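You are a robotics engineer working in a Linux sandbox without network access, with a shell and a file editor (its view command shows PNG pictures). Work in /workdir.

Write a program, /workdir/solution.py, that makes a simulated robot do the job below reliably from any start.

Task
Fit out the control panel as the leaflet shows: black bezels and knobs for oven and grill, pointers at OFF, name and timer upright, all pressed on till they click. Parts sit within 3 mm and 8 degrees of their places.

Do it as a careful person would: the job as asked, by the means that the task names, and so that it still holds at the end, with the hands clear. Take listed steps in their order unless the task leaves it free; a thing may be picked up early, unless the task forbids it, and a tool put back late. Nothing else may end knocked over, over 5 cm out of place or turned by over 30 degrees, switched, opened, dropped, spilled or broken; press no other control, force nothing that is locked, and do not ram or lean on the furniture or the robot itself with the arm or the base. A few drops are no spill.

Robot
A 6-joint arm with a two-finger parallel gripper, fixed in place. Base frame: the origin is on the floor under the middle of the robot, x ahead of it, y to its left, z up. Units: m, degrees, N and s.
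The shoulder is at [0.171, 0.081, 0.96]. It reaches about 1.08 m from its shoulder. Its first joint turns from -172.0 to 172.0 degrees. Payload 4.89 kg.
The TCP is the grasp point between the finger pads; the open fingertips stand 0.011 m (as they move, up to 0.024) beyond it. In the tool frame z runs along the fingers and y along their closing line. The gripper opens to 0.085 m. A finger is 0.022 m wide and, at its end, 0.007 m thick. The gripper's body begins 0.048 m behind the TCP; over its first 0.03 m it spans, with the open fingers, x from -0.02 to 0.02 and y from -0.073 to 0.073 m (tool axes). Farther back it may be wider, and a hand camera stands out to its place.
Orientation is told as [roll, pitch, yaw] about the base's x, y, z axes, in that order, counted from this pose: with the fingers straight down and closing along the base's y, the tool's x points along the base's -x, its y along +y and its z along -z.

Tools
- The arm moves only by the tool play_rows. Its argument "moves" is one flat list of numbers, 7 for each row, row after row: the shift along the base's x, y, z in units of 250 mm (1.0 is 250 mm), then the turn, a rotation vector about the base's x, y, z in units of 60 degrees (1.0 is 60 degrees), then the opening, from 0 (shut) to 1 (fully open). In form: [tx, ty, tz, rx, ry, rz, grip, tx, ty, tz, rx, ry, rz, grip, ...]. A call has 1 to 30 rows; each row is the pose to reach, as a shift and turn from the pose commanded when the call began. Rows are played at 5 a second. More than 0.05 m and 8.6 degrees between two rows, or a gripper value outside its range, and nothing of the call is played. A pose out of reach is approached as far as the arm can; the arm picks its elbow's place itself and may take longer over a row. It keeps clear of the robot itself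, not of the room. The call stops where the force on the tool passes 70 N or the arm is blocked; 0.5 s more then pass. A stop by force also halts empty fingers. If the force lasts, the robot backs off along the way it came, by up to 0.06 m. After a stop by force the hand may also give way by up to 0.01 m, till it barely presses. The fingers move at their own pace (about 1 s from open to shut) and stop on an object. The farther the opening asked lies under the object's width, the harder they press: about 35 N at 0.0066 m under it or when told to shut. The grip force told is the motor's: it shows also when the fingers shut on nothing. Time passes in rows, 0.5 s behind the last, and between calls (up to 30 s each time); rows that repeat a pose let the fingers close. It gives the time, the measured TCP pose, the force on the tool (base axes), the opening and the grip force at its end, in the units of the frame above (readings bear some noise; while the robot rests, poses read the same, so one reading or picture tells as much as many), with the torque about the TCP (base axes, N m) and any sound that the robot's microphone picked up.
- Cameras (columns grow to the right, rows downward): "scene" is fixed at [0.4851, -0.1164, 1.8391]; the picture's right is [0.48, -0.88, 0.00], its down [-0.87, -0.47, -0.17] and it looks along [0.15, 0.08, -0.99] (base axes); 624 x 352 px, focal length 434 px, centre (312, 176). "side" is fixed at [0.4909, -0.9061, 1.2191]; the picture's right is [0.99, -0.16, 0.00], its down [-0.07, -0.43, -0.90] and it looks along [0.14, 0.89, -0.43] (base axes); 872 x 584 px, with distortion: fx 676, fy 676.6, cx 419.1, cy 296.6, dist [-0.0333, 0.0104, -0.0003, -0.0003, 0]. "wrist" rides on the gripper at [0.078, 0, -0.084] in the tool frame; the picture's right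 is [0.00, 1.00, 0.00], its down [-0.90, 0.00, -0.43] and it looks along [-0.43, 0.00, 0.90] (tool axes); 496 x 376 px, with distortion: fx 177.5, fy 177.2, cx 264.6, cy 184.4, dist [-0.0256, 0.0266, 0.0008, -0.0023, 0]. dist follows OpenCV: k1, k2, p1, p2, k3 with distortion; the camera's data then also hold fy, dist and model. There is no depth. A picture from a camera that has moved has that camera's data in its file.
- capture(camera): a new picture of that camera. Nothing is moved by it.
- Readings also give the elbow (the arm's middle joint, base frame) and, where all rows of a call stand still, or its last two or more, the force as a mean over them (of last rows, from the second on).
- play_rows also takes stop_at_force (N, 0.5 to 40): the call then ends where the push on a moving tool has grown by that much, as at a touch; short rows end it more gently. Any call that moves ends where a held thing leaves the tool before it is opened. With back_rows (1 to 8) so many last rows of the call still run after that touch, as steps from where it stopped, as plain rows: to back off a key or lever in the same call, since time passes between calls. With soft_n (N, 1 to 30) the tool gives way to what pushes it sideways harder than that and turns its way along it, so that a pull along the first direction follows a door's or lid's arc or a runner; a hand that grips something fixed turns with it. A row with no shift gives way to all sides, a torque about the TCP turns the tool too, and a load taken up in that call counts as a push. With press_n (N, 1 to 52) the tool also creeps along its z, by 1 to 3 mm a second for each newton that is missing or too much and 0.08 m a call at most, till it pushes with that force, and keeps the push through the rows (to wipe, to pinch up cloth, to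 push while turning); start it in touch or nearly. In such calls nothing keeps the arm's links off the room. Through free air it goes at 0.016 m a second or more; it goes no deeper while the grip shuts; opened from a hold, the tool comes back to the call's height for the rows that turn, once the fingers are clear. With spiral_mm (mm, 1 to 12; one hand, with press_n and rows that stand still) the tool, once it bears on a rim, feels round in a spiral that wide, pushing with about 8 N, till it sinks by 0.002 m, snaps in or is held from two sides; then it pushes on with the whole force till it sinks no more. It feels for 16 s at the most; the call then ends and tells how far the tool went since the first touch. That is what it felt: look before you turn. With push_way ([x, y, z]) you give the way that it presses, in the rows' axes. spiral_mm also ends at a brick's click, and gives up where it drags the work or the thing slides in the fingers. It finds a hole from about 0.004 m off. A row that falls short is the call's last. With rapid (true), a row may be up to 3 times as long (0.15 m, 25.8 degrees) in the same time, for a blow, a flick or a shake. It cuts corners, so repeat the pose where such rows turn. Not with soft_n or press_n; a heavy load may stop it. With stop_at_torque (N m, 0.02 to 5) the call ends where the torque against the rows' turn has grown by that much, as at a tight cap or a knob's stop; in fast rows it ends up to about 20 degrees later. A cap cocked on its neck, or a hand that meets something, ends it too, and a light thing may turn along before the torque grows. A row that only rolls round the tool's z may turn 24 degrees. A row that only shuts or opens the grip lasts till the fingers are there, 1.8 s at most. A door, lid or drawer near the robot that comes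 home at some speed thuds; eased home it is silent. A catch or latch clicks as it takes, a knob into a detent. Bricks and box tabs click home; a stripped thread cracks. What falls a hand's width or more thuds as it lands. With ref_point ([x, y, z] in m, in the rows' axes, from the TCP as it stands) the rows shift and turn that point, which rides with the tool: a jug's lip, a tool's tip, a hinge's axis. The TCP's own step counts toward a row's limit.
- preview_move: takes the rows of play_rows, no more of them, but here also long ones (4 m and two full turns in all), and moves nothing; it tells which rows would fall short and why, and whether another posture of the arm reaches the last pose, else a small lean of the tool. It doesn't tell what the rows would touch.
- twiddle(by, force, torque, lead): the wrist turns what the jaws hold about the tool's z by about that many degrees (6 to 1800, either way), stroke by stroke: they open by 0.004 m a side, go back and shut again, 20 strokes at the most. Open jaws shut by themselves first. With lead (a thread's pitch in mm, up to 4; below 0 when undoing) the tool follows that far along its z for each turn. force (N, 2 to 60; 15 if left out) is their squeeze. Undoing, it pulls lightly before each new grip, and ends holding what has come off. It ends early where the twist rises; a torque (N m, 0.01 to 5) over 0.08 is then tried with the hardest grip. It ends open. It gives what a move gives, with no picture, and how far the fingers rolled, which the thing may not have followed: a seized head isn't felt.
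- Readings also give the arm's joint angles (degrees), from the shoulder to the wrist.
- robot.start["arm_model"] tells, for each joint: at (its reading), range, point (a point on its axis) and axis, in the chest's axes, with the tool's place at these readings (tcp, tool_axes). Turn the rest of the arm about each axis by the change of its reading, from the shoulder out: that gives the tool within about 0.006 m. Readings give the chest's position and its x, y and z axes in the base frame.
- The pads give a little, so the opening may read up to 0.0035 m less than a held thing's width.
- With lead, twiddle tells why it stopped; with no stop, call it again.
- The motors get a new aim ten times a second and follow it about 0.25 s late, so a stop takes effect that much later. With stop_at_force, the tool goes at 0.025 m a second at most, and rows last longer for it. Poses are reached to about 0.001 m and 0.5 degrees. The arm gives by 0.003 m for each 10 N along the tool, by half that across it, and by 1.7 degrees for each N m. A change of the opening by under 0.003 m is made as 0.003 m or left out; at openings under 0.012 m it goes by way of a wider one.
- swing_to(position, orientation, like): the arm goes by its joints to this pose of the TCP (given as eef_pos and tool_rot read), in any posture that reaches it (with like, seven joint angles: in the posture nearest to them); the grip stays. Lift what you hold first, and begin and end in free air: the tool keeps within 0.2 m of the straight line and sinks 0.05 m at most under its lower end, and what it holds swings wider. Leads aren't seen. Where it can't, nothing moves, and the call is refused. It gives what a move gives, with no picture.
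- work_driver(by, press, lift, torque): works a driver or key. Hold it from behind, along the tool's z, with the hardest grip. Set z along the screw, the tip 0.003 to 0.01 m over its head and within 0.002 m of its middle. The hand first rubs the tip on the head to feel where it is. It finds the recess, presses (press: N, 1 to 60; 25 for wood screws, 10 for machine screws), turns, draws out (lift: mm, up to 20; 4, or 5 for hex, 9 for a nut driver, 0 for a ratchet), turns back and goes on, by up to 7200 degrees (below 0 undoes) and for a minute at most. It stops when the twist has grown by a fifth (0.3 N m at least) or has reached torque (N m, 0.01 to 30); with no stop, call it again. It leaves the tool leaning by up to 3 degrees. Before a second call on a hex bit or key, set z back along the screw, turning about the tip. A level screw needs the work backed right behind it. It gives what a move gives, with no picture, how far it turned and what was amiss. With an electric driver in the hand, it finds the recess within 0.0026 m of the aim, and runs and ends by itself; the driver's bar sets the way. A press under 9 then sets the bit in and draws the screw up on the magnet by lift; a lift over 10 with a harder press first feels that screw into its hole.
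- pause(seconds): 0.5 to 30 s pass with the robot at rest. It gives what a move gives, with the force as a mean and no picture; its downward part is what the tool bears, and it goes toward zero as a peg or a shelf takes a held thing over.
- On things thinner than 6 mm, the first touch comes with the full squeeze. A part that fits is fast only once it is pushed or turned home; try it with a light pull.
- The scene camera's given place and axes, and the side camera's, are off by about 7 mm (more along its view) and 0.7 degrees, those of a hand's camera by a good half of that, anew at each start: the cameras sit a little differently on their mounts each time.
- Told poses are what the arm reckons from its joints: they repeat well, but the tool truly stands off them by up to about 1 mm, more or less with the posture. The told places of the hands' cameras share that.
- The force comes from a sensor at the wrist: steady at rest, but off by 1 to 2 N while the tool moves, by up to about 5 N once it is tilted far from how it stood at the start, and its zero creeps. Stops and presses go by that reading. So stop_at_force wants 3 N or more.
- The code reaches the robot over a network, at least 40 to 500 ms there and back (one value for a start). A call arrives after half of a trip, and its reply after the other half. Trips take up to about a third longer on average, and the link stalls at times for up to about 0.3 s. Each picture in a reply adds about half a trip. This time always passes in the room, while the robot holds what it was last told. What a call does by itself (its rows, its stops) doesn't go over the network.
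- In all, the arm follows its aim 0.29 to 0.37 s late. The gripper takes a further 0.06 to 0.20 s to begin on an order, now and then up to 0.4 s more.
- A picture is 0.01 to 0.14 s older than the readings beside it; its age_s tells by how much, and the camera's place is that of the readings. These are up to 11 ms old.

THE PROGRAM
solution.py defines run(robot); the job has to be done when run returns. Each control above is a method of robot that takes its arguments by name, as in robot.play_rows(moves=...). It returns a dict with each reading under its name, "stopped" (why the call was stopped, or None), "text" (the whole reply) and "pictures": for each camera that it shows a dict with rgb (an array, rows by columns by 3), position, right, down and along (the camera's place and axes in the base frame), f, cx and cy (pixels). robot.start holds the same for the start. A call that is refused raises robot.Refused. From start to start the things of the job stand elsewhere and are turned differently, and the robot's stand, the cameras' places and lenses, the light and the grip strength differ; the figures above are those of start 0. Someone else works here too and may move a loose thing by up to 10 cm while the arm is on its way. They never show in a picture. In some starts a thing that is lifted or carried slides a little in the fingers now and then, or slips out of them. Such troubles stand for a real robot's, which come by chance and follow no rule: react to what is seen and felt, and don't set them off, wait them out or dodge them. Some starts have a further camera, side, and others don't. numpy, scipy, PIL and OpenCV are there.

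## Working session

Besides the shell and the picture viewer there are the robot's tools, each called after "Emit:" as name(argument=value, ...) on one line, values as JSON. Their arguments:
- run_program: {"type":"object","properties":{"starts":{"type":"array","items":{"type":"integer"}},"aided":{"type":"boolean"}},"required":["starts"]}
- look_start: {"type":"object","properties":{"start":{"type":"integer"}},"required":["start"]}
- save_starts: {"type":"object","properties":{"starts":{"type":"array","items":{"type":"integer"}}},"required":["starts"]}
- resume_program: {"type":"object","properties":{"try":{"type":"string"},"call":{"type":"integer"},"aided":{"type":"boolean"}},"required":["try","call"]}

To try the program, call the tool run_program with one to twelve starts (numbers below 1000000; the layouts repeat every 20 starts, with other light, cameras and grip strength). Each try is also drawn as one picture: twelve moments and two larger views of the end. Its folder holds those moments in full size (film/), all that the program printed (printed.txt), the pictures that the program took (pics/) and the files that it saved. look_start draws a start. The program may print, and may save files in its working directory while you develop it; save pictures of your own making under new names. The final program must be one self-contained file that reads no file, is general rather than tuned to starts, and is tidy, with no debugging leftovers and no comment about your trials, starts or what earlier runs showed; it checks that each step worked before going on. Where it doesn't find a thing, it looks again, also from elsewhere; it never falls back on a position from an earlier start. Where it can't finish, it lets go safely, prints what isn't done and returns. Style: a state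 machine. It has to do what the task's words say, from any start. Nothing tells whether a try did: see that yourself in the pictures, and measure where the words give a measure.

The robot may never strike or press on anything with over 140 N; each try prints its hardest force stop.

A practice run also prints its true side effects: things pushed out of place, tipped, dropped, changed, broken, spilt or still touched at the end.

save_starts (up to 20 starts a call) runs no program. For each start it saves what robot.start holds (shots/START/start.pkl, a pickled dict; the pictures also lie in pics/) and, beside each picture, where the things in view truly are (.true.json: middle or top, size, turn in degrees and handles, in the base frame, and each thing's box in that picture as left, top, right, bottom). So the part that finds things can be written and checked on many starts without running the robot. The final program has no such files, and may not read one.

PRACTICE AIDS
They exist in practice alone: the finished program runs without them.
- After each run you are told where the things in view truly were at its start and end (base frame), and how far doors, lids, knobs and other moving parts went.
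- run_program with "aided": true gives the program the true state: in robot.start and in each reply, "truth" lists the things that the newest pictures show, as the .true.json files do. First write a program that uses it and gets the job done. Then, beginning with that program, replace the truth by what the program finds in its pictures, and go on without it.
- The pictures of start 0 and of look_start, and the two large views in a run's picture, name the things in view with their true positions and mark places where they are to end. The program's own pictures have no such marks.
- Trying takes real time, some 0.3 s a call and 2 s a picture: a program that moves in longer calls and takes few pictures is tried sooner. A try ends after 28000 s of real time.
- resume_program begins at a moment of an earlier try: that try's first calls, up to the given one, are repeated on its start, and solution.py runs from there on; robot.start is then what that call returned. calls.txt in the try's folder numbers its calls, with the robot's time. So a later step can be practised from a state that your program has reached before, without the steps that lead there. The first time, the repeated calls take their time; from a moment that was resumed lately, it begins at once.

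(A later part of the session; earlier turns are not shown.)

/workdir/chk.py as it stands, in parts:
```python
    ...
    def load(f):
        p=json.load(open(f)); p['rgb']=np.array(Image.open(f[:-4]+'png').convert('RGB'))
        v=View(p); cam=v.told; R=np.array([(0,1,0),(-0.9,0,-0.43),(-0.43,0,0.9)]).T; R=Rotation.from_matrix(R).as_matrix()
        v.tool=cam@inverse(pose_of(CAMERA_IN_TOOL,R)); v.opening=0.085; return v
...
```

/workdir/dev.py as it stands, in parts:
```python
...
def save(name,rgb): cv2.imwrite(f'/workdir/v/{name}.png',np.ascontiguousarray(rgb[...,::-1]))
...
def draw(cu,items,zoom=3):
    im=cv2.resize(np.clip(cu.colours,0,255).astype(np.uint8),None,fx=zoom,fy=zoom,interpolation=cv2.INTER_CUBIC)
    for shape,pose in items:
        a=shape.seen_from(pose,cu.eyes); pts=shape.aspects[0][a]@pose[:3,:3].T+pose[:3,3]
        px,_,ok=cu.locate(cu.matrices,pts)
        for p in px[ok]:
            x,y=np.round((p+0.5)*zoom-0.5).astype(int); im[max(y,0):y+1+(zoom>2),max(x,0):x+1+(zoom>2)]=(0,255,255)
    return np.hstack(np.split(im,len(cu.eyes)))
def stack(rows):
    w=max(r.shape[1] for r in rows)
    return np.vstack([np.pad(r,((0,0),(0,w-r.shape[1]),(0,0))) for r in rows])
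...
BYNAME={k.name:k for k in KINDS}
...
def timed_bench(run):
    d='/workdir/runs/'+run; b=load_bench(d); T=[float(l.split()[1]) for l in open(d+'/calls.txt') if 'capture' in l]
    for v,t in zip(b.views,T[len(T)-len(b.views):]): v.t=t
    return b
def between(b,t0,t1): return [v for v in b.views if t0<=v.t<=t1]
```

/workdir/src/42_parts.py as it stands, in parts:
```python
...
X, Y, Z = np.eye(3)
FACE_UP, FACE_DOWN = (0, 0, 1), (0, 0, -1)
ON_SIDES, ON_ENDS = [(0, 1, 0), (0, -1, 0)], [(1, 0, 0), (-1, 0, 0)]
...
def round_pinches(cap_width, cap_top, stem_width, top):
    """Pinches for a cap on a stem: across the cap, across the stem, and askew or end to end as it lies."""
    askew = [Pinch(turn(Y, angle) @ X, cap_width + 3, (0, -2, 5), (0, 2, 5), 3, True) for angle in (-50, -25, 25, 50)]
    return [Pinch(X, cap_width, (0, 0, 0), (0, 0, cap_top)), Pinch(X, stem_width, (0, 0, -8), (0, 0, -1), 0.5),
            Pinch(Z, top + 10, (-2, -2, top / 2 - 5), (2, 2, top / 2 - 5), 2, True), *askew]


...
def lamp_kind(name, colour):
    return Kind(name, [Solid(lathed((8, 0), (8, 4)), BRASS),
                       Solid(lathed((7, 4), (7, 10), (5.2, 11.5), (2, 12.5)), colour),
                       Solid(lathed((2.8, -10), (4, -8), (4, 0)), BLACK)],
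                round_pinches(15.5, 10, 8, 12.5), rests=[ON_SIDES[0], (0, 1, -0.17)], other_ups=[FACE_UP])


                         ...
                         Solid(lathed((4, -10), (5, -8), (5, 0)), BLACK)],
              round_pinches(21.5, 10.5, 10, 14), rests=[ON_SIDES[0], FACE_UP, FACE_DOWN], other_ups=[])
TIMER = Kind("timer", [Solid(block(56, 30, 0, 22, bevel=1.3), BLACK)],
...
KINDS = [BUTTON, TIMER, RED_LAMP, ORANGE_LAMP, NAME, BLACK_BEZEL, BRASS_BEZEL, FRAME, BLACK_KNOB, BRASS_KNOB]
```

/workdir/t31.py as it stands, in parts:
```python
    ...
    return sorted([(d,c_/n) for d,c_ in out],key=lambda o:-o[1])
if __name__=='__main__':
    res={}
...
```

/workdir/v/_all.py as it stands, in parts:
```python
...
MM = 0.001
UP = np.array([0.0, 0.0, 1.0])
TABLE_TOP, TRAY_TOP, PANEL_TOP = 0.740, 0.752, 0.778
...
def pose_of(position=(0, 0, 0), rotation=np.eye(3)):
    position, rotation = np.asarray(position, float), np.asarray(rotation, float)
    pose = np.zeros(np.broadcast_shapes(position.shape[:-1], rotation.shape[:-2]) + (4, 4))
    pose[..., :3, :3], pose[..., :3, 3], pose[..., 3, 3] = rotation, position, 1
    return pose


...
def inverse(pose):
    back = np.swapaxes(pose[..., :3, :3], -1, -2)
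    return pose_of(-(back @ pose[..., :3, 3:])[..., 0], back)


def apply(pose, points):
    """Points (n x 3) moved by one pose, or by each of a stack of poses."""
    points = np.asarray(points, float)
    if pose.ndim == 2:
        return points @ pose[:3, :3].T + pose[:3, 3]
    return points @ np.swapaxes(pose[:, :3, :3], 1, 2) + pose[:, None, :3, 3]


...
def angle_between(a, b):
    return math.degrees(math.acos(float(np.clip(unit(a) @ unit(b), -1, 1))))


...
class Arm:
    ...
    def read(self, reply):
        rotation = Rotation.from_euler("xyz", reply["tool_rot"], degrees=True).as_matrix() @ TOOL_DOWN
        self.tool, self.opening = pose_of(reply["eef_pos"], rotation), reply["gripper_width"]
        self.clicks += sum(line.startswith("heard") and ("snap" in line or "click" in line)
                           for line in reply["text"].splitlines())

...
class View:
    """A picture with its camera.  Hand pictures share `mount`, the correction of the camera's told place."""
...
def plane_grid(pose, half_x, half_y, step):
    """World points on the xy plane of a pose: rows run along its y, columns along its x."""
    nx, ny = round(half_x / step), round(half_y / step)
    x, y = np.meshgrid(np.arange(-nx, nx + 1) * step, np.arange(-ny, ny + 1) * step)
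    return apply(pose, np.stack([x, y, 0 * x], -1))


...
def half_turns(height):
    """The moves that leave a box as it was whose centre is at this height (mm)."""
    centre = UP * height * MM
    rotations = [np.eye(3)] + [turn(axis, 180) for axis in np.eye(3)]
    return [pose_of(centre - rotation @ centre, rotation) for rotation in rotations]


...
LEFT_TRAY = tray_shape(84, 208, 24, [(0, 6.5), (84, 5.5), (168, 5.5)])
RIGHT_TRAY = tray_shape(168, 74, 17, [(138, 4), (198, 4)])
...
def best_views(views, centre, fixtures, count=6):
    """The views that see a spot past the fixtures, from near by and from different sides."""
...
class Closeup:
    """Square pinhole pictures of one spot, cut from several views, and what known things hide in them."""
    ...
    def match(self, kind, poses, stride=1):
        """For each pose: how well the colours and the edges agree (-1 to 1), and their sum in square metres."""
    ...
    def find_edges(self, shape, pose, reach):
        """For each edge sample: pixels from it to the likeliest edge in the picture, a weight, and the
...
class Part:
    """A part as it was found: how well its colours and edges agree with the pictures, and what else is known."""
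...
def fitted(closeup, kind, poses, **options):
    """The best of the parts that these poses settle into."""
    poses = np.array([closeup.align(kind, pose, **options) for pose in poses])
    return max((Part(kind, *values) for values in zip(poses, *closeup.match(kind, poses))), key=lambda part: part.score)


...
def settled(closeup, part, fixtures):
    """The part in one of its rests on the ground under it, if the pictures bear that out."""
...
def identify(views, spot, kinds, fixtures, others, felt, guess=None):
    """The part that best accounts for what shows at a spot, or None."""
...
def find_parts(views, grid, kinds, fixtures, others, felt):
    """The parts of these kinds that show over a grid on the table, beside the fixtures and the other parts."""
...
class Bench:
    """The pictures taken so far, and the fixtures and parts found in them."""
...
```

View /workdir/v/a.png

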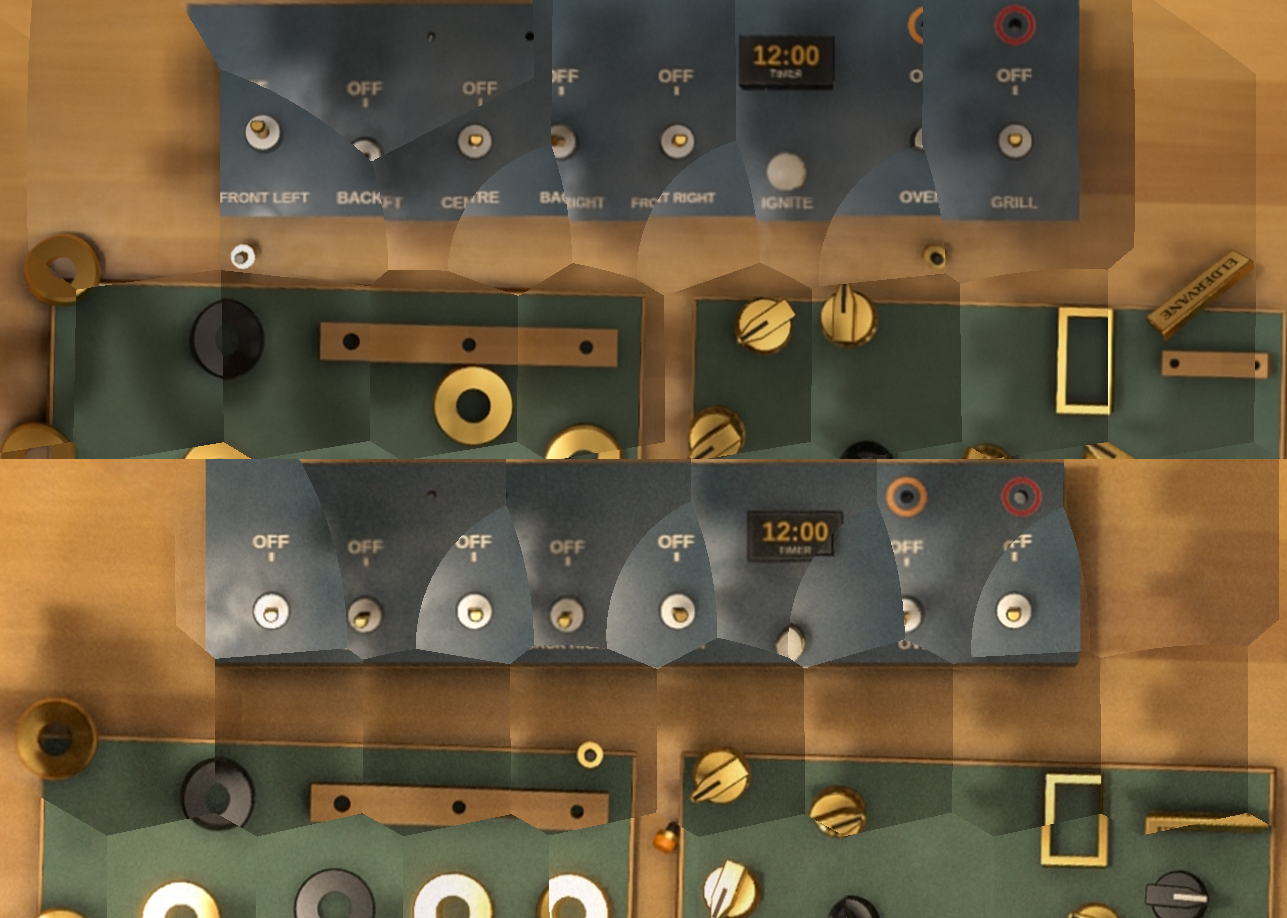

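```bash
cd /workdir; export OMP_NUM_THREADS=1 OPENBLAS_NUM_THREADS=1; python3 - <<'EOF'
def sub(f,a,b):
    s=open(f).read(); assert s.count(a)==1,(f,a,s.count(a)); open(f,'w').write(s.replace(a,b))
sub('src/42_parts.py','''                round_pinches(15.5, 10, 8, 12.5), rests=[ON_SIDES[0], (0, 1, -0.17)], other_ups=[FACE_UP])''','''                round_pinches(15.5, 10, 8, 12.5), rests=[ON_SIDES[0], (0, 1, -0.17)],
                other_ups=[FACE_UP, FACE_DOWN, ON_STEM])''')
sub('src/42_parts.py','FACE_UP, FACE_DOWN], other_ups=[])','FACE_UP, FACE_DOWN], other_ups=[ON_STEM])')
sub('src/42_parts.py','FACE_UP, FACE_DOWN = (0, 0, 1), (0, 0, -1)','FACE_UP, FACE_DOWN, ON_STEM = (0, 0, 1), (0, 0, -1), (0, 1, 0.7)')
EOF
cat > t34.py <<'EOF'
from dev import *
import dev
rows=[]
for run,cases in (('013_start60',[(398,414,(-259,-100)),(801,815,(201,-105)),(922,1034,(-259,-100)),(922,1034,(201,-105))]),('013_start77',[(578,592,(-44,-134)),(592,687,(-44,-134))])):
    b=timed_bench(run)
    for t0,t1,uv in cases:
        vs=between(b,t0,t1); spot=apply(b.panel,(*np.array(uv)*MM,0)); t=time.time()
        grid=plane_grid(pose_of((*spot[:2],TABLE_TOP)),0.05,0.05,2*MM)
        for q in find_parts(vs,grid,KINDS[2:],b.fixtures,[],b.felt):
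            print(run,t0,len(vs),q.kind.name,(apply(inverse(b.panel),q.middle)/MM).round(),round(angle_between(q.pose[:3,2],UP)),np.round([q.colour,q.edges,q.score/q.kind.radius**2],2),q.level,round(time.time()-t))
            if 'lamp' in q.kind.name:
                cu=Closeup(best_views(vs,q.middle,b.fixtures),q.middle,0.022,b.fixtures,b.felt); rows.append(draw(cu,[(q.kind,q.pose)],3))
save('a',stack(rows))
EOF
python3 t34.py
```

```text
013_start60 398 6 black bezel [-292. -157.  -22.] 0 [0.72 0.69 2.44] True 12
013_start60 398 6 orange lamp [-279.  -98.  -27.] 180 [0.17 0.61 1.5 ] True 12
013_start60 801 5 brass knob [ 145. -143.  -12.] 0 [0.77 0.53 2.37] True 7
013_start60 801 5 orange lamp [204. -99. -27.] 180 [0.42 0.65 1.93] True 7
013_start60 922 30 black bezel [-291. -157.  -22.] 0 [0.76 0.69 2.59] True 7
013_start60 922 30 orange lamp [-279.  -98.  -27.] 180 [0.24 0.59 1.57] True 7
013_start60 922 30 brass knob [ 145. -143.  -12.] 0 [0.77 0.55 2.3 ] True 9
013_start60 922 30 orange lamp [203. -99. -27.] 180 [0.42 0.55 1.8 ] True 9
013_start77 578 6 orange lamp [ -38. -125.  -15.] 180 [0.39 0.58 1.62] True 6
013_start77 592 30 orange lamp [ -38. -125.  -15.] 180 [0.43 0.54 1.77] True 6
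013_start77 592 30 orange lamp [  17. -184.  -30.] 90 [0.49 0.35 1.42] True 6
```

View /workdir/v/a.png

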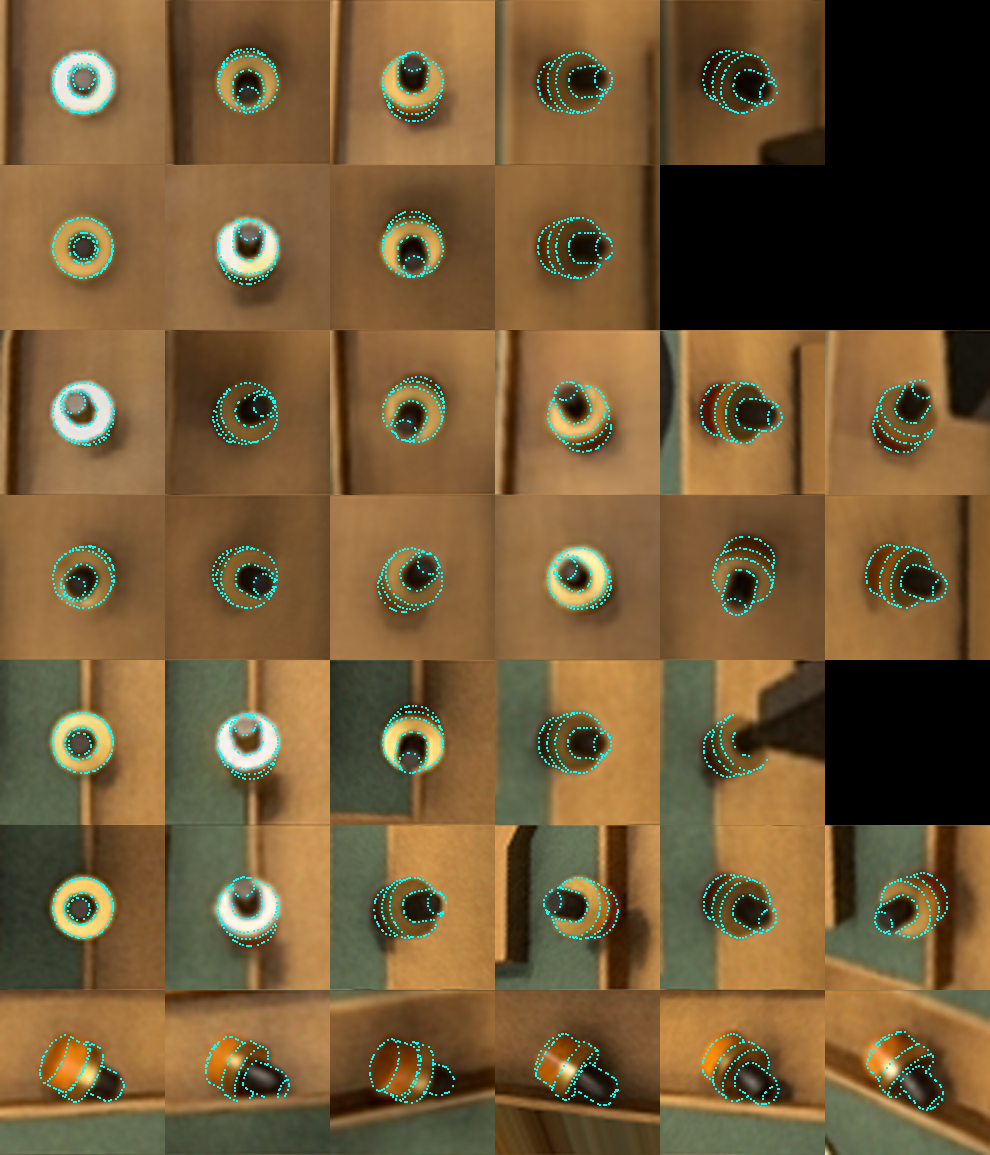

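```bash
cd /workdir; for s in 73 75 77 79 60; do echo == $s; grep -E "TEST|^    part |RESCUE|GIVE_BACK|left the tool" runs/013_start$s/log.txt | grep -v "tilt 0.00 .*tilt 0 yaw" | grep -v "TEST drop" | sed -E 's/ mm along the panel//; s/tool \([^)]*\)//; s/exp yaw.*//; s/_look[a-z_]*.png//; s/ yaw [-0-9.]+//g; s/cpu[0-9]+ //' | cut -c1-140 | grep -v "lamp\|button"; done
```

```text
== 73
    part timer (781.5 -206.6 758.5) tilt 15.0 0.69 0.53 False True d003 TRUE d (-0.47 0.63 -0.46)  tilt 15 
    part timer (781.5 -206.2 758.6) tilt 15.3 0.70 0.56 False True d004 TRUE d (-0.53 0.19 -0.59)  tilt 15 
    part timer (781.4 -206.4 758.4) tilt 15.9 0.70 0.55 False True d005 TRUE d (-0.36 0.38 -0.45)  tilt 15 
    part timer (781.4 -206.4 758.5) tilt 16.0 0.70 0.55 False True d006 TRUE d (-2.4 0.37 0.55)  tilt 16 
    part name plate (729.3 -513.9 763.0) tilt 0.00 0.72 0.64 True True d014
    TEST flip
866s GRASP black bezel at 190 pinchRESCUE cost9.4 lean45>45 open66 REST
    part black bezel (661.9 104.9 778.2) tilt 90.5 0.52 0.60 False True d017 TRUE d (0.12 0.11 -0.16)  tilt 90 
    call 2  err (-0.60 0.40 -26.4) 0.10 F (-0.30 0.00 -0.50) w 25.5 stopped in row 2: the held thing left the tool; the commanded pose is no
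    call 2  err (-0.10 0.00 -15.2) 0.40 F (-0.90 -0.40 -0.20) w 30.0 stopped in row 2: the held thing left the tool; the commanded pose is n
    TEST flip
1079s GRASP brass bezel at -50 pinchRESCUE cost9.3 lean60>45 open66 REST
    call 6  err (0.24 -0.18 0.15) 0.06 F (-0.90 -0.50 -0.30) w 7.6 stopped in row 6: the held thing left the tool; the commanded pose is now
    call 2  err (-1.6 -0.30 -16.4) 0.22 F (0.20 0.50 -1.2) w 30.5 stopped in row 2: the held thing left the tool; the commanded pose is now 
    part brass bezel (683.1 198.2 756.5) tilt 0.00 0.86 0.60 True True d023 TRUE d (0.91 -0.19 -0.50)  tilt 180 
    TEST flip
1343s GRASP brass bezel at -120 pinchRESCUE cost9.2 lean60>45 open66 REST
    call 2  err (-0.70 -0.50 -17.0) 0.41 F (-0.30 -1.1 -0.90) w 30.5 stopped in row 2: the held thing left the tool; the commanded pose is n
    part brass bezel (766.4 284.9 755.6) tilt 25.8 0.82 0.54 False True d025 TRUE d (-0.36 0.14 -0.59)  tilt 26 
    part brass bezel (787.4 -186.5 757.2) tilt 29.2 0.45 0.57 False True d026 TRUE d (-0.37 0.51 -0.15)  tilt 30 
    call 2  err (-0.50 -0.40 -17.6) 0.22 F (-0.40 -0.10 -0.50) w 30.0 stopped in row 2: the held thing left the tool; the commanded pose is 
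    part brass bezel (768.0 -35.0 755.9) tilt 18.1 0.76 0.47 False True d027 TRUE d (0.95 -0.04 -1.9)  tilt 156 
    TEST flip
1597s GRASP brass bezel at -260 pinchRESCUE cost8.6 lean42>48 open66 REST
    call 2  err (-0.60 -0.20 -17.0) 0.10 F (-0.90 -0.80 -1.1) w 28.0 stopped in row 2: the held thing left the tool; the commanded pose is n
    part timer frame (724.2 -412.9 757.5) tilt 0.00 0.79 0.72 True True d029
    call 2  err (0.00 0.30 -16.4) 0.30 F (-0.40 -0.80 -0.60) w 57.1 stopped in row 2: the held thing left the tool; the commanded pose is no
    part brass knob (800.3 -108.1 770.1) tilt 77.4 0.52 0.28 False True d038 TRUE d (-3.3 0.09 2.9)  tilt 67 
    part brass knob (768.4 -119.7 753.6) tilt 126.4 0.68 0.39 False True d040 TRUE d (-0.44 -0.35 0.41)  tilt 126 
2264s GRASP brass knob at -260 pinchRESCUE cost6.5 lean51>54 open56 REST
== 75
    part name plate (520.9 -581.6 753.1) tilt 11.2 0.59 0.73 False True d007
    part black bezel (673.3 24.7 752.7) tilt 20.0 0.89 0.60 False True d010 TRUE d (0.68 -0.70 0.33)  tilt 20 
    call 2  err (-0.40 0.80 -15.3) 0.14 F (-0.40 0.20 0.20) w 29.6 stopped in row 2: the held thing left the tool; the commanded pose is now
    call 2  err (-1.2 0.60 -14.4) 0.10 F (-0.10 0.00 0.00) w 30.8 stopped in row 2: the held thing left the tool; the commanded pose is now 
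    part brass bezel (725.5 -38.8 785.6) tilt 9.8 0.60 0.67 False True d014 TRUE d (0.50 -1.2 -0.57)  tilt 10 
    call 2  err (-0.50 0.80 -14.3) 0.41 F (-0.40 -0.30 -0.20) w 29.9 stopped in row 2: the held thing left the tool; the commanded pose is n
    part brass bezel (743.7 -315.0 788.2) tilt 11.8 0.63 0.73 False True d017 TRUE d (0.33 -0.96 -0.17)  tilt 12 
    part brass bezel (669.5 230.9 754.4) tilt 22.4 0.83 0.60 False True d018 TRUE d (0.51 -0.87 -0.35)  tilt 23 
    part brass bezel (669.9 27.8 754.8) tilt 20.6 0.76 0.50 False True d019 TRUE d (0.10 -1.8 -0.79)  tilt 157 
    part timer frame (623.6 -462.3 757.5) tilt 0.00 0.78 0.73 True True d020
    call 2  err (-1.6 0.30 -13.6) 0.10 F (-1.3 0.50 0.30) w 55.6 stopped in row 2: the held thing left the tool; the commanded pose is now t
    part black knob (677.0 -385.0 754.8) tilt 114.9 0.93 0.49 False True d023 TRUE d (0.02 -0.96 0.22)  tilt 115 
1186s GRASP black knob at 190 pinchRESCUE cost5.5 lean40>50 open53 REST
    part black knob (681.0 -260.5 754.1) tilt 180.0 0.88 0.47 True True d025 TRUE d (0.04 -0.50 -0.05)  tilt 180 
1287s GRASP black knob at 190 pinchRESCUE cost9.4 lean30>45 open52 REST
    part black knob (616.6 -425.0 765.3) tilt 126.2 0.80 0.45 False True d026 TRUE d (0.44 -0.99 0.73)  tilt 126 
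1382s GRASP black knob at 190 pinchRESCUE cost5.9 lean48>57 open58 REST
    part brass knob (686.9 57.9 759.4) tilt 79.5 0.52 0.42 False True d033 TRUE d (1.1 0.07 0.62)  tilt 79 
    part brass knob (699.0 91.9 758.1) tilt 90.6 0.59 0.43 False True d034 TRUE d (0.05 0.10 -1.1)  tilt 91 
1705s GRASP brass knob at -260 pinchRESCUE cost5.7 lean0>45 open51 REST
== 77
    part timer (690.2 -404.0 756.3) tilt 165.9 0.86 0.57 False False d005 TRUE d (0.84 2.0 0.69)  tilt 166 
    part timer (598.7 -329.4 780.0) tilt 90.0 0.71 0.65 True True d006 TRUE d (0.30 1.4 0.00)  tilt 90 
    part name plate (624.5 -503.9 763.0) tilt 0.00 0.39 0.63 True True d012
    part name plate (650.8 -289.9 752.3) tilt 11.5 0.63 0.64 False True d013
    TEST flip
1226s GRASP black bezel at 260 pinchRESCUE cost9.4 lean45>45 open66 REST
    part black bezel (608.4 186.3 777.8) tilt 92.8 0.58 0.48 False True d015 TRUE d (0.60 1.7 1.2)  tilt 90 
    call 2  err (-0.60 0.80 -16.2) 0.36 F (-0.20 0.10 1.1) w 30.4 stopped in row 2: the held thing left the tool; the commanded pose is now 
    part black bezel (682.5 -248.2 750.6) tilt 15.9 0.86 0.61 False True d017 TRUE d (0.50 2.2 0.42)  tilt 16 
    call 2  err (-0.60 0.60 -15.0) 0.32 F (0.40 0.90 1.2) w 29.9 stopped in row 2: the held thing left the tool; the commanded pose is now t
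    call 5 {'stop_at_force': 12} err (-0.20 -0.20 -0.50) 0.10 F (-0.20 0.40 1.2) w 37.3 stopped in row 5: the held thing left the tool; the 
    TEST flip
1502s GRASP brass bezel at 20 pinchRESCUE cost9.2 lean60>45 open66 REST
    call 2  err (-0.90 0.80 -13.8) 0.41 F (-0.30 0.50 0.80) w 30.4 stopped in row 2: the held thing left the tool; the commanded pose is now
    call 2  err (-0.30 0.80 -13.8) 0.20 F (-0.30 0.50 1.2) w 30.4 stopped in row 2: the held thing left the tool; the commanded pose is now 
    part brass bezel (541.2 -42.7 756.5) tilt 0.00 0.68 0.60 True True d023 TRUE d (0.83 0.69 -0.50)  tilt 180 
    call 2  err (0.30 0.20 -14.8) 0.10 F (-0.20 0.70 1.4) w 29.7 stopped in row 2: the held thing left the tool; the commanded pose is now t
    part brass bezel (708.1 -289.2 764.3) tilt 55.6 0.70 0.54 False True d025 TRUE d (0.91 1.2 -0.33)  tilt 56 
    TEST flip
1847s GRASP brass bezel at -260 pinchRESCUE cost7.2 lean19>56 open66 REST
    part brass bezel (595.4 -318.0 756.5) tilt 0.00 0.69 0.62 True True d026 TRUE d (1.6 1.0 -0.50)  tilt 180 
    part timer frame (623.3 -412.2 757.5) tilt 0.00 0.66 0.71 True True d027
    call 2  err (-0.30 0.40 -14.1) 0.32 F (0.10 1.5 1.4) w 56.8 stopped in row 2: the held thing left the tool; the commanded pose is now th
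    part brass knob (674.6 21.8 761.8) tilt 29.1 0.45 0.50 False True d036 TRUE d (0.37 2.2 -0.78)  tilt 28 
    part brass knob (497.4 -355.5 762.4) tilt 31.2 0.64 0.52 False True d038 TRUE d (0.59 1.5 -0.43)  tilt 30 
    part brass knob (651.9 -84.5 771.0) tilt 93.3 0.71 0.38 False True d039 TRUE d (0.13 1.5 1.0)  tilt 93 
== 79
    part timer (677.0 142.6 759.1) tilt 18.1 0.63 0.58 False True d003 TRUE d (-1.0 0.36 -0.11)  tilt 17 
    part name plate (668.6 -474.3 757.9) tilt 2.2 0.66 0.71 False True d007
    call 2  err (0.30 1.1 -15.3) 0.42 F (-0.40 -0.30 1.0) w 30.8 stopped in row 2: the held thing left the tool; the commanded pose is now t
    part black bezel (691.3 -361.8 751.6) tilt 16.9 0.92 0.56 False True d010 TRUE d (-0.28 -0.24 0.43)  tilt 16 
    call 2  err (-0.10 1.1 -14.4) 0.36 F (-0.40 0.10 0.50) w 30.4 stopped in row 2: the held thing left the tool; the commanded pose is now 
    call 2  err (0.20 1.4 -14.2) 0.22 F (-0.30 -0.30 0.30) w 30.0 stopped in row 2: the held thing left the tool; the commanded pose is now 
    TEST flip
758s GRASP brass bezel at -50 pinchRESCUE cost9.3 lean60>45 open66 REST
    call 4  err (-0.89 0.27 -0.15) 0.36 F (-0.50 0.10 0.90) w 18.8 stopped in row 4: the held thing left the tool; the commanded pose is now
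    call 2  err (0.00 0.10 -14.3) 0.40 F (-0.30 0.00 0.90) w 30.0 stopped in row 2: the held thing left the tool; the commanded pose is now 
    part brass bezel (543.5 188.4 756.5) tilt 0.00 0.83 0.68 True True d017 TRUE d (-0.48 -0.43 -0.50)  tilt 180 
    part brass bezel (504.5 289.1 755.4) tilt 25.9 0.84 0.60 False True d018 TRUE d (-0.46 -0.09 -0.41)  tilt 26 
    call 2  err (-0.60 0.30 -13.8) 0.61 F (-0.60 0.20 0.40) w 30.4 stopped in row 2: the held thing left the tool; the commanded pose is now
    part brass bezel (690.7 29.6 744.5) tilt 0.00 0.76 0.54 True True d019 TRUE d (-0.72 -0.58 -0.50)  tilt 180 
    part brass bezel (668.1 110.8 753.4) tilt 21.2 0.80 0.55 False True d020 TRUE d (-0.13 0.20 -0.38)  tilt 21 
    call 2  err (0.00 -0.90 -15.1) 0.20 F (-0.60 0.10 0.10) w 29.5 stopped in row 2: the held thing left the tool; the commanded pose is now
    part timer frame (633.2 -403.2 757.5) tilt 0.00 0.76 0.74 True True d021
    call 2  err (-0.50 0.60 -16.6) 0.10 F (-0.30 0.10 1.0) w 57.3 stopped in row 2: the held thing left the tool; the commanded pose is now 
    part black knob (638.9 -133.3 765.0) tilt 126.6 0.86 0.38 False True d024 TRUE d (-0.90 -0.70 1.0)  tilt 126 
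1402s GRASP black knob at 190 pinchRESCUE cost6.8 lean30>45 open59 REST
    part black knob (574.5 -68.3 765.4) tilt 126.3 0.76 0.44 False True d025 TRUE d (-0.53 -0.67 0.64)  tilt 126 
1510s GRASP black knob at 190 pinchRESCUE cost6.0 lean51>54 open52 REST
    part black knob (633.1 -200.8 769.1) tilt 90.4 0.72 0.41 False True d027 TRUE d (-1.1 -0.17 -0.12)  tilt 91 
    part brass knob (726.7 118.2 796.8) tilt 14.9 0.45 0.53 False True d031 TRUE d (-0.74 -0.18 0.19)  tilt 16 
    part brass knob (703.0 -61.0 753.7) tilt 126.4 0.64 0.40 False True d035 TRUE d (-0.96 -2.0 0.29)  tilt 126 
2052s GRASP brass knob at -260 pinchRESCUE cost8.1 lean6>54 open53 REST
    part brass knob (701.1 -57.6 752.3) tilt 131.4 0.62 0.32 False True d036 TRUE d (-1.1 -2.4 1.7)  tilt 126 
2089s GRASP brass knob at -260 pinchRESCUE cost8.4 lean5>50 open52 REST
    part brass knob (625.3 -185.1 765.1) tilt 126.6 0.94 0.41 False True d037 TRUE d (-0.30 -0.88 0.87)  tilt 126 
2130s GRASP brass knob at -260 pinchRESCUE cost5.9 lean52>53 open52 REST
== 60
    part timer (694.0 -288.0 755.0) tilt 90.0 0.83 0.70 True True d003 TRUE d (-0.02 -0.96 0.00)  tilt 90 
    part name plate (668.3 -442.8 752.6) tilt 36.1 0.72 0.56 False True d008
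    part name plate (724.1 -222.3 787.0) tilt 180.0 0.72 0.60 True False d009
    call 5 {'stop_at_force': 12} err (-0.10 0.20 -0.80) 0.22 F (0.40 2.3 0.20) w 56.8 stopped in row 5: the held thing left the tool; the co
    part name plate (703.1 -256.1 749.0) tilt 180.0 0.79 0.64 True False d010
    part name plate (734.0 -417.6 749.0) tilt 180.0 0.83 0.62 True False d011
    part name plate (610.0 -258.3 762.0) tilt 90.0 0.78 0.68 True False d012
    part name plate (733.4 -417.9 745.8) tilt 0.32 0.59 0.71 False True d013
    TEST flip
1568s GRASP black bezel at 260 pinchRESCUE cost9.3 lean60>45 open66 REST
    part black bezel (584.2 234.1 756.5) tilt 0.00 0.62 0.53 True True d016 TRUE d (-0.21 -0.09 -0.50)  tilt 180 
    call 2  err (0.00 0.30 -15.1) 0.45 F (0.90 0.60 0.40) w 30.0 stopped in row 2: the held thing left the tool; the commanded pose is now t
    call 8  err (0.12 -0.07 0.71) 0.12 F (0.80 0.80 0.40) w 0.40 stopped in row 8: the held thing left the tool; the commanded pose is now t
    part brass bezel (537.0 370.6 754.1) tilt 22.1 0.84 0.61 False True d021 TRUE d (-0.01 -0.65 -0.12)  tilt 22 
    TEST flip
1976s GRASP brass bezel at -120 pinchRESCUE cost7.8 lean53>52 open66 REST
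    part brass bezel (555.5 203.9 756.5) tilt 0.00 0.85 0.61 True True d022 TRUE d (-0.55 -0.93 -0.50)  tilt 180 
    part brass bezel (669.0 355.8 753.3) tilt 20.5 0.83 0.56 False True d023
    call 11  err (-61.4 155.0 3.1) 44.2 F (0.70 -0.20 -0.20) w 0.00 stopped in row 5: the held thing left the tool; the commanded pose is no
    part brass bezel (659.8 379.8 751.7) tilt 16.7 0.84 0.58 False True d024
    call 11  err (-29.3 101.2 0.43) 13.1 F (0.60 0.20 -0.30) w 9.6 stopped in row 8: the held thing left the tool; the commanded pose is now
    part brass bezel (677.9 137.5 751.8) tilt 17.5 0.79 0.56 False True d025
    call 8  err (-47.6 -3.4 2.7) 28.7 F (0.60 -0.60 0.10) w 10.8 stopped in row 4: the held thing left the tool; the commanded pose is now t
    part brass bezel (680.3 140.7 751.4) tilt 16.7 0.78 0.54 False True d026
    call 2  err (-0.50 0.00 -16.0) 0.30 F (0.60 -0.50 -0.60) w 30.0 stopped in row 2: the held thing left the tool; the commanded pose is no
    part timer frame (623.6 -362.3 757.5) tilt 0.00 0.79 0.75 True True d028
    part timer frame (657.1 -364.7 757.5) tilt 0.00 0.76 0.70 True True d029
    call 2  err (-0.40 0.00 -15.2) 0.10 F (0.40 -0.50 0.20) w 57.6 stopped in row 2: the held thing left the tool; the commanded pose is now
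    part black knob (671.0 157.0 755.5) tilt 112.9 0.83 0.47 False True d032 TRUE d (0.02 0.04 -0.53)  tilt 113 
2688s GRASP black knob at 190 pinchRESCUE cost5.5 lean39>36 open54 REST
    part brass knob (669.2 18.9 762.4) tilt 36.4 0.70 0.48 False True d039 TRUE d (-0.17 0.07 0.58)  tilt 36 
    part brass knob (704.4 56.2 753.4) tilt 118.0 0.49 0.47 False True d040 TRUE d (0.60 -0.22 0.56)  tilt 118 
3133s GRASP brass knob at -190 pinchRESCUE cost7.4 lean0>60 open52 REST
    part brass knob (623.3 231.4 764.9) tilt 126.4 0.92 0.46 False True d041 TRUE d (0.71 -0.43 1.1)  tilt 126 
3178s GRASP brass knob at -190 pinchRESCUE cost5.7 lean51>54 open52 REST
    part brass knob (683.9 -79.4 753.7) tilt 126.1 0.75 0.43 False True d043 TRUE d (1.1 0.39 0.33)  tilt 126 
3322s GRASP brass knob at -260 pinchRESCUE cost7.1 lean44>46 open55 REST
    call 14  err (38.3 44.9 5.4) 57.3 F (0.80 0.20 0.50) w 0.00 stopped in row 6: the held thing left the tool; the commanded pose is now th
    part brass knob (652.0 -76.8 754.0) tilt 180.0 0.86 0.63 True True d044 TRUE d (1.0 0.76 -0.05)  tilt 180 
3400s GRASP brass knob at -260 pinchRESCUE cost8.7 lean45>45 open51 REST
    part brass knob (611.8 -149.9 765.4) tilt 126.2 0.94 0.43 False True d045 TRUE d (1.2 -0.05 0.61)  tilt 126 
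3448s GRASP brass knob at -260 pinchRESCUE cost5.7 lean51>54 open53 REST
    part brass knob (735.0 -139.5 799.7) tilt 32.5 0.44 0.49 False True d047 TRUE d (1.00 -0.46 0.32)  tilt 32 
```

```bash
cd /workdir; export OMP_NUM_THREADS=1 OPENBLAS_NUM_THREADS=1; cat > t35.py <<'EOF'
from dev import *
import re
# collect bezel looks: views near the time, pose from log, truth tilt
out=[]
for run in ('013_start73','013_start75','013_start77','013_start79','013_start60'):
    b=timed_bench(run); L=open(f'runs/{run}/log.txt').read().split('\n'); t=0
    for i,l in enumerate(L):
        m=re.match(r'(\d+)s cpu',l)
        if m: t=int(m.group(1))
        m=re.match(r'    part (\w+ bezel) \((.*?)\) tilt (\S+) yaw (\S+) .*?(d\d+).*tilt (\d+) yaw',l)
        if m:
            t1=next(int(x.group(1)) for x in (re.match(r'(\d+)s cpu',y) for y in L[i:]) if x)
            vs=between(b,t,t1+1)[:3]; k=BYNAME[m.group(1)]; mid=np.array(m.group(2).split(),float)*MM
            q=identify(vs,mid,[k],b.fixtures,[],b.felt)
            if q: out.append((run,m.group(5),k.name,int(m.group(6)),q.pose,[dict((a,c) for a,c in v.__dict__.items() if a!='cover') for v in vs],b.felt,b.panel,[p for _,p in b.trays]))
pickle.dump(out,open('v/bezels.pkl','wb')); print(len(out),[o[3] for o in out])
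EOF
python3 t35.py; cat > t36.py <<'EOF'
from dev import *
def cases():
    for run,d,name,tilt,pose,vs,felt,panel,trays in pickle.load(open('v/bezels.pkl','rb')):
        b=Bench(); b.panel,b.felt,b.trays=panel,felt,list(zip((LEFT_TRAY,RIGHT_TRAY),trays))
        for w in vs:
            v=View.__new__(View); v.__dict__.update(w); v.cover=None; b.views.append(v)
        yield run,d,tilt,Part(BYNAME[name],pose),b
if __name__=='__main__':
    rows={0:[],1:[]}
    for run,d,tilt,q,b in cases():
        cu=Closeup(b.views,q.middle,0.036,b.fixtures,b.felt,0.5*MM); im=draw(cu,[],1.5 if 0 else 1).copy()
        cv2.putText(im,f'{run[-2:]} {d} t{tilt}',(2,12),0,0.42,(255,255,255)); rows[int(tilt>100)].append(im)
    n=len(rows[1]); up=[r for r in rows[0] if r.shape==rows[1][0].shape][::4][:n]
    save('a',cv2.resize(np.hstack([stack(rows[1]),stack(up+[0*up[0]]*(n-len(up)))]),None,fx=1.3,fy=1.3,interpolation=cv2.INTER_CUBIC))
EOF
python3 t36.py
```

```text
50 [0, 90, 0, 0, 0, 0, 180, 0, 26, 156, 0, 0, 0, 20, 0, 0, 0, 10, 0, 0, 12, 23, 157, 90, 0, 16, 0, 0, 0, 0, 0, 0, 56, 180, 16, 0, 0, 0, 0, 0, 180, 180, 21, 0, 180, 0, 0, 22, 180, 0]
```

View /workdir/v/a.png

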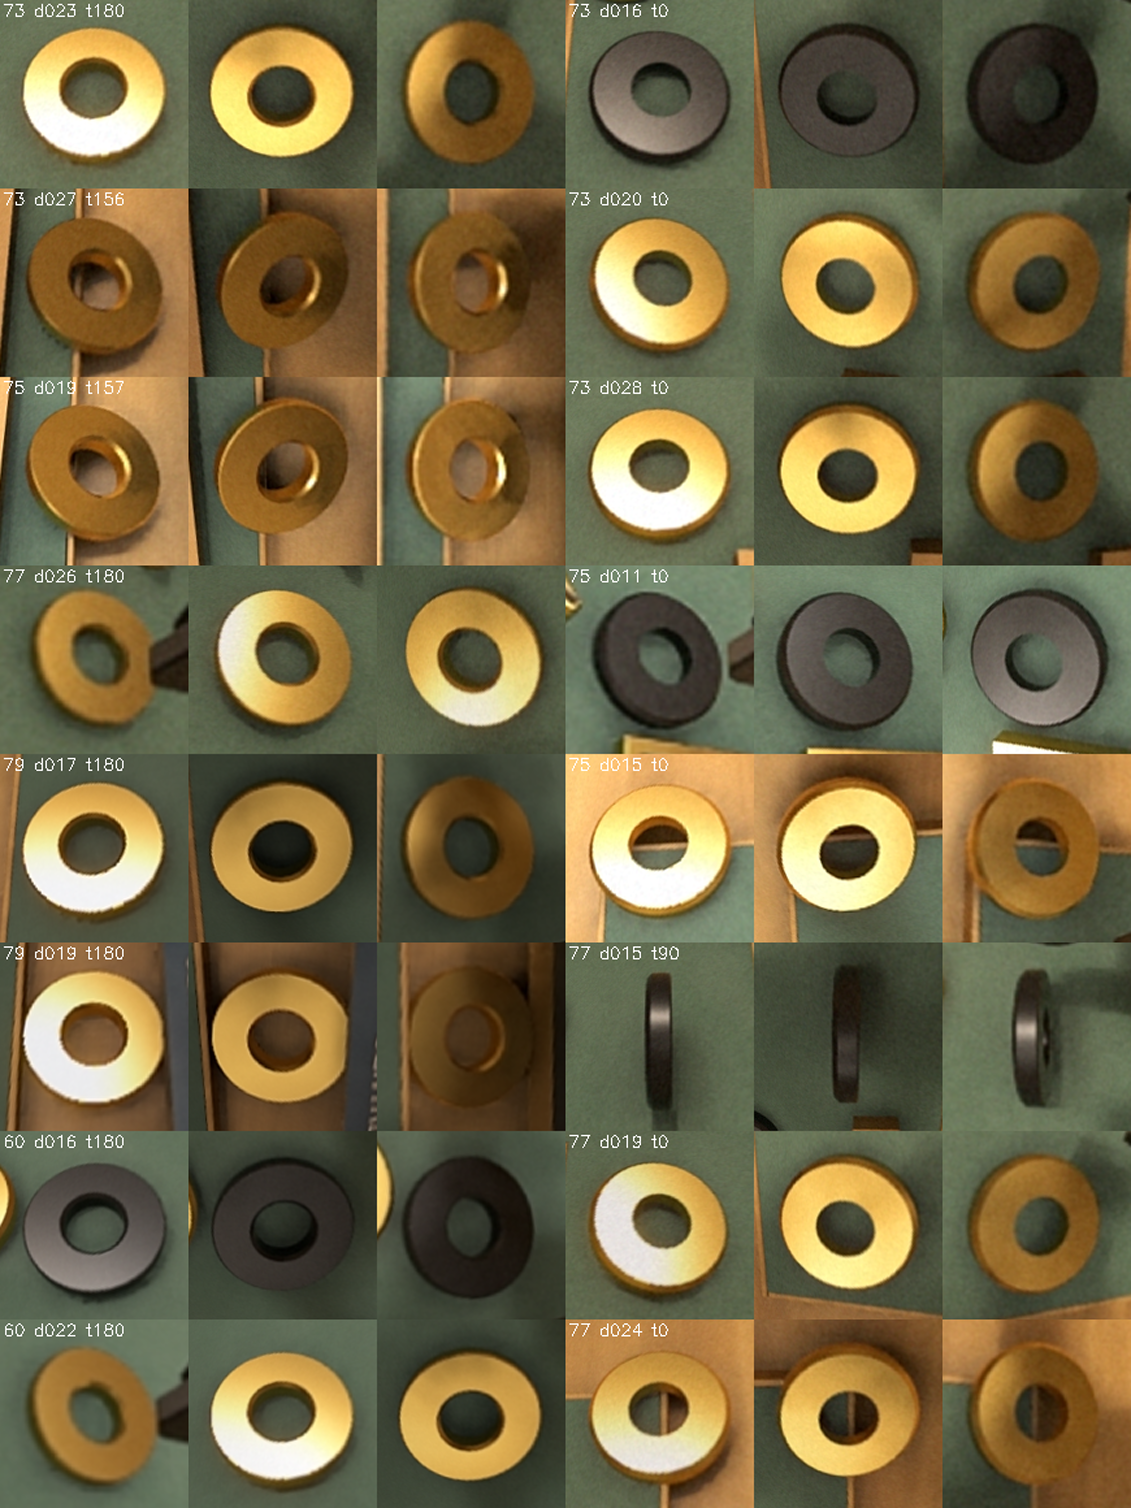

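```bash
cd /workdir; export OMP_NUM_THREADS=1 OPENBLAS_NUM_THREADS=1; cat > t37.py <<'EOF'
from t36 import *
F=half_turns(4.5)[1]
res=[]
for run,d,tilt,q,b in cases():
    cu=Closeup(b.views,q.middle,0.045,b.fixtures,b.felt)
    up=q.pose if q.pose[2,2]>0 else q.pose@F
    r=[fitted(cu,q.kind,[p]) for p in (up,up@F)]
    s=[settled(cu,x,b.fixtures) for x in r]
    w=[cu.find_edges(q.kind,x.pose,1) for x in s]
    e=[(wt/(1+(o/0.5)**2)).sum()/100 for o,wt,_ in w]
    res.append((tilt,run[-2:],d,q.kind.name,'score %.3f'%(r[1].score/r[0].score),'edges %.3f'%(r[1].edges/r[0].edges),'| settled score %.3f'%(s[1].score/s[0].score),'edges %.3f'%(s[1].edges/s[0].edges),int(s[0].level),int(s[1].level),'fit %.3f'%(e[1]/e[0])))
for r in sorted(res): print(*r)
EOF
python3 t37.py
```

```text
0 60 d015 black bezel score 0.827 edges 0.918 | settled score 0.797 edges 0.872 1 1 fit 0.480
0 60 d017 brass bezel score 0.899 edges 0.982 | settled score 0.871 edges 0.901 1 1 fit 0.457
0 60 d019 brass bezel score 0.899 edges 0.998 | settled score 0.865 edges 0.898 1 1 fit 0.449
0 60 d027 brass bezel score 0.886 edges 0.864 | settled score 0.878 edges 0.858 1 1 fit 0.514
0 73 d016 black bezel score 0.899 edges 0.918 | settled score 0.921 edges 0.891 1 1 fit 0.568
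0 73 d018 brass bezel score 0.917 edges 0.930 | settled score 0.882 edges 0.918 1 1 fit 0.530
0 73 d019 brass bezel score 0.858 edges 0.942 | settled score 0.873 edges 0.920 1 1 fit 0.522
0 73 d020 brass bezel score 0.916 edges 0.947 | settled score 0.918 edges 0.927 1 1 fit 0.535
0 73 d021 brass bezel score 0.892 edges 0.919 | settled score 0.898 edges 0.925 1 1 fit 0.521
0 73 d024 brass bezel score 0.869 edges 0.942 | settled score 0.913 edges 0.928 1 1 fit 0.559
0 73 d028 brass bezel score 0.898 edges 0.951 | settled score 0.868 edges 0.915 1 1 fit 0.492
0 75 d008 black bezel score 0.862 edges 0.922 | settled score 0.897 edges 0.871 1 1 fit 0.490
0 75 d009 black bezel score 0.903 edges 0.926 | settled score 0.886 edges 0.891 1 1 fit 0.469
0 75 d011 black bezel score 0.896 edges 0.912 | settled score 0.912 edges 0.889 1 1 fit 0.494
0 75 d012 brass bezel score 0.862 edges 0.958 | settled score 0.876 edges 0.914 1 1 fit 0.470
0 75 d013 brass bezel score 0.839 edges 0.924 | settled score 0.877 edges 0.900 1 1 fit 0.524
0 75 d015 brass bezel score 0.875 edges 0.940 | settled score 0.875 edges 0.917 1 1 fit 0.579
0 75 d016 brass bezel score 0.887 edges 0.918 | settled score 0.884 edges 0.890 1 1 fit 0.475
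0 77 d016 black bezel score 0.881 edges 0.950 | settled score 0.833 edges 0.889 1 1 fit 0.561
0 77 d018 brass bezel score 0.844 edges 0.965 | settled score 0.852 edges 0.885 1 1 fit 0.492
0 77 d019 brass bezel score 0.888 edges 0.948 | settled score 0.903 edges 0.889 1 1 fit 0.494
0 77 d020 brass bezel score 0.922 edges 0.956 | settled score 0.891 edges 0.897 1 1 fit 0.489
0 77 d021 brass bezel score 0.874 edges 0.948 | settled score 0.854 edges 0.903 1 1 fit 0.498
0 77 d022 brass bezel score 0.892 edges 0.934 | settled score 0.836 edges 0.848 1 1 fit 0.500
0 77 d024 brass bezel score 0.859 edges 0.906 | settled score 0.882 edges 0.919 1 1 fit 0.578
0 79 d011 brass bezel score 0.889 edges 0.969 | settled score 0.885 edges 0.912 1 1 fit 0.460
0 79 d012 brass bezel score 0.874 edges 0.932 | settled score 0.840 edges 0.879 1 1 fit 0.445
0 79 d013 brass bezel score 0.910 edges 0.961 | settled score 0.893 edges 0.919 1 1 fit 0.491
0 79 d014 brass bezel score 0.866 edges 0.945 | settled score 0.930 edges 0.903 1 1 fit 0.483
0 79 d016 brass bezel score 0.887 edges 0.996 | settled score 0.875 edges 0.918 1 1 fit 0.417
10 75 d014 brass bezel score 0.831 edges 0.962 | settled score 0.831 edges 0.962 0 0 fit 0.560
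12 75 d017 brass bezel score 0.884 edges 0.950 | settled score 0.884 edges 0.950 0 0 fit 0.579
16 77 d017 black bezel score 0.923 edges 0.947 | settled score 0.923 edges 0.947 0 0 fit 0.759
16 79 d010 black bezel score 0.946 edges 0.921 | settled score 0.946 edges 0.921 0 0 fit 0.710
20 75 d010 black bezel score 0.900 edges 0.996 | settled score 0.900 edges 0.996 0 0 fit 0.757
21 79 d020 brass bezel score 0.918 edges 0.912 | settled score 0.918 edges 0.912 0 0 fit 0.653
22 60 d021 brass bezel score 0.903 edges 0.937 | settled score 0.903 edges 0.937 0 0 fit 0.587
23 75 d018 brass bezel score 0.898 edges 0.950 | settled score 0.898 edges 0.950 0 0 fit 0.676
26 73 d025 brass bezel score 0.955 edges 0.964 | settled score 0.955 edges 0.964 0 0 fit 0.588
56 77 d025 brass bezel score 0.905 edges 0.945 | settled score 0.905 edges 0.945 0 0 fit 0.707
90 73 d017 black bezel score 0.859 edges 0.785 | settled score 0.859 edges 0.785 0 0 fit 0.686
90 77 d015 black bezel score 0.932 edges 1.047 | settled score 0.932 edges 1.047 0 0 fit 1.229
156 73 d027 brass bezel score 1.033 edges 1.147 | settled score 1.033 edges 1.147 0 0 fit 0.854
157 75 d019 brass bezel score 0.966 edges 1.099 | settled score 0.966 edges 1.099 0 0 fit 0.726
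180 60 d016 black bezel score 0.981 edges 1.159 | settled score 1.011 edges 1.201 1 1 fit 0.822
180 60 d022 brass bezel score 0.953 edges 1.115 | settled score 1.039 edges 1.223 1 1 fit 0.834
180 73 d023 brass bezel score 0.944 edges 1.129 | settled score 0.981 edges 1.213 1 1 fit 1.038
180 77 d026 brass bezel score 0.943 edges 1.158 | settled score 1.053 edges 1.225 1 1 fit 1.017
180 79 d017 brass bezel score 0.948 edges 1.131 | settled score 0.990 edges 1.176 1 1 fit 0.941
180 79 d019 brass bezel score 0.972 edges 1.115 | settled score 0.954 edges 1.129 1 1 fit 0.811
```

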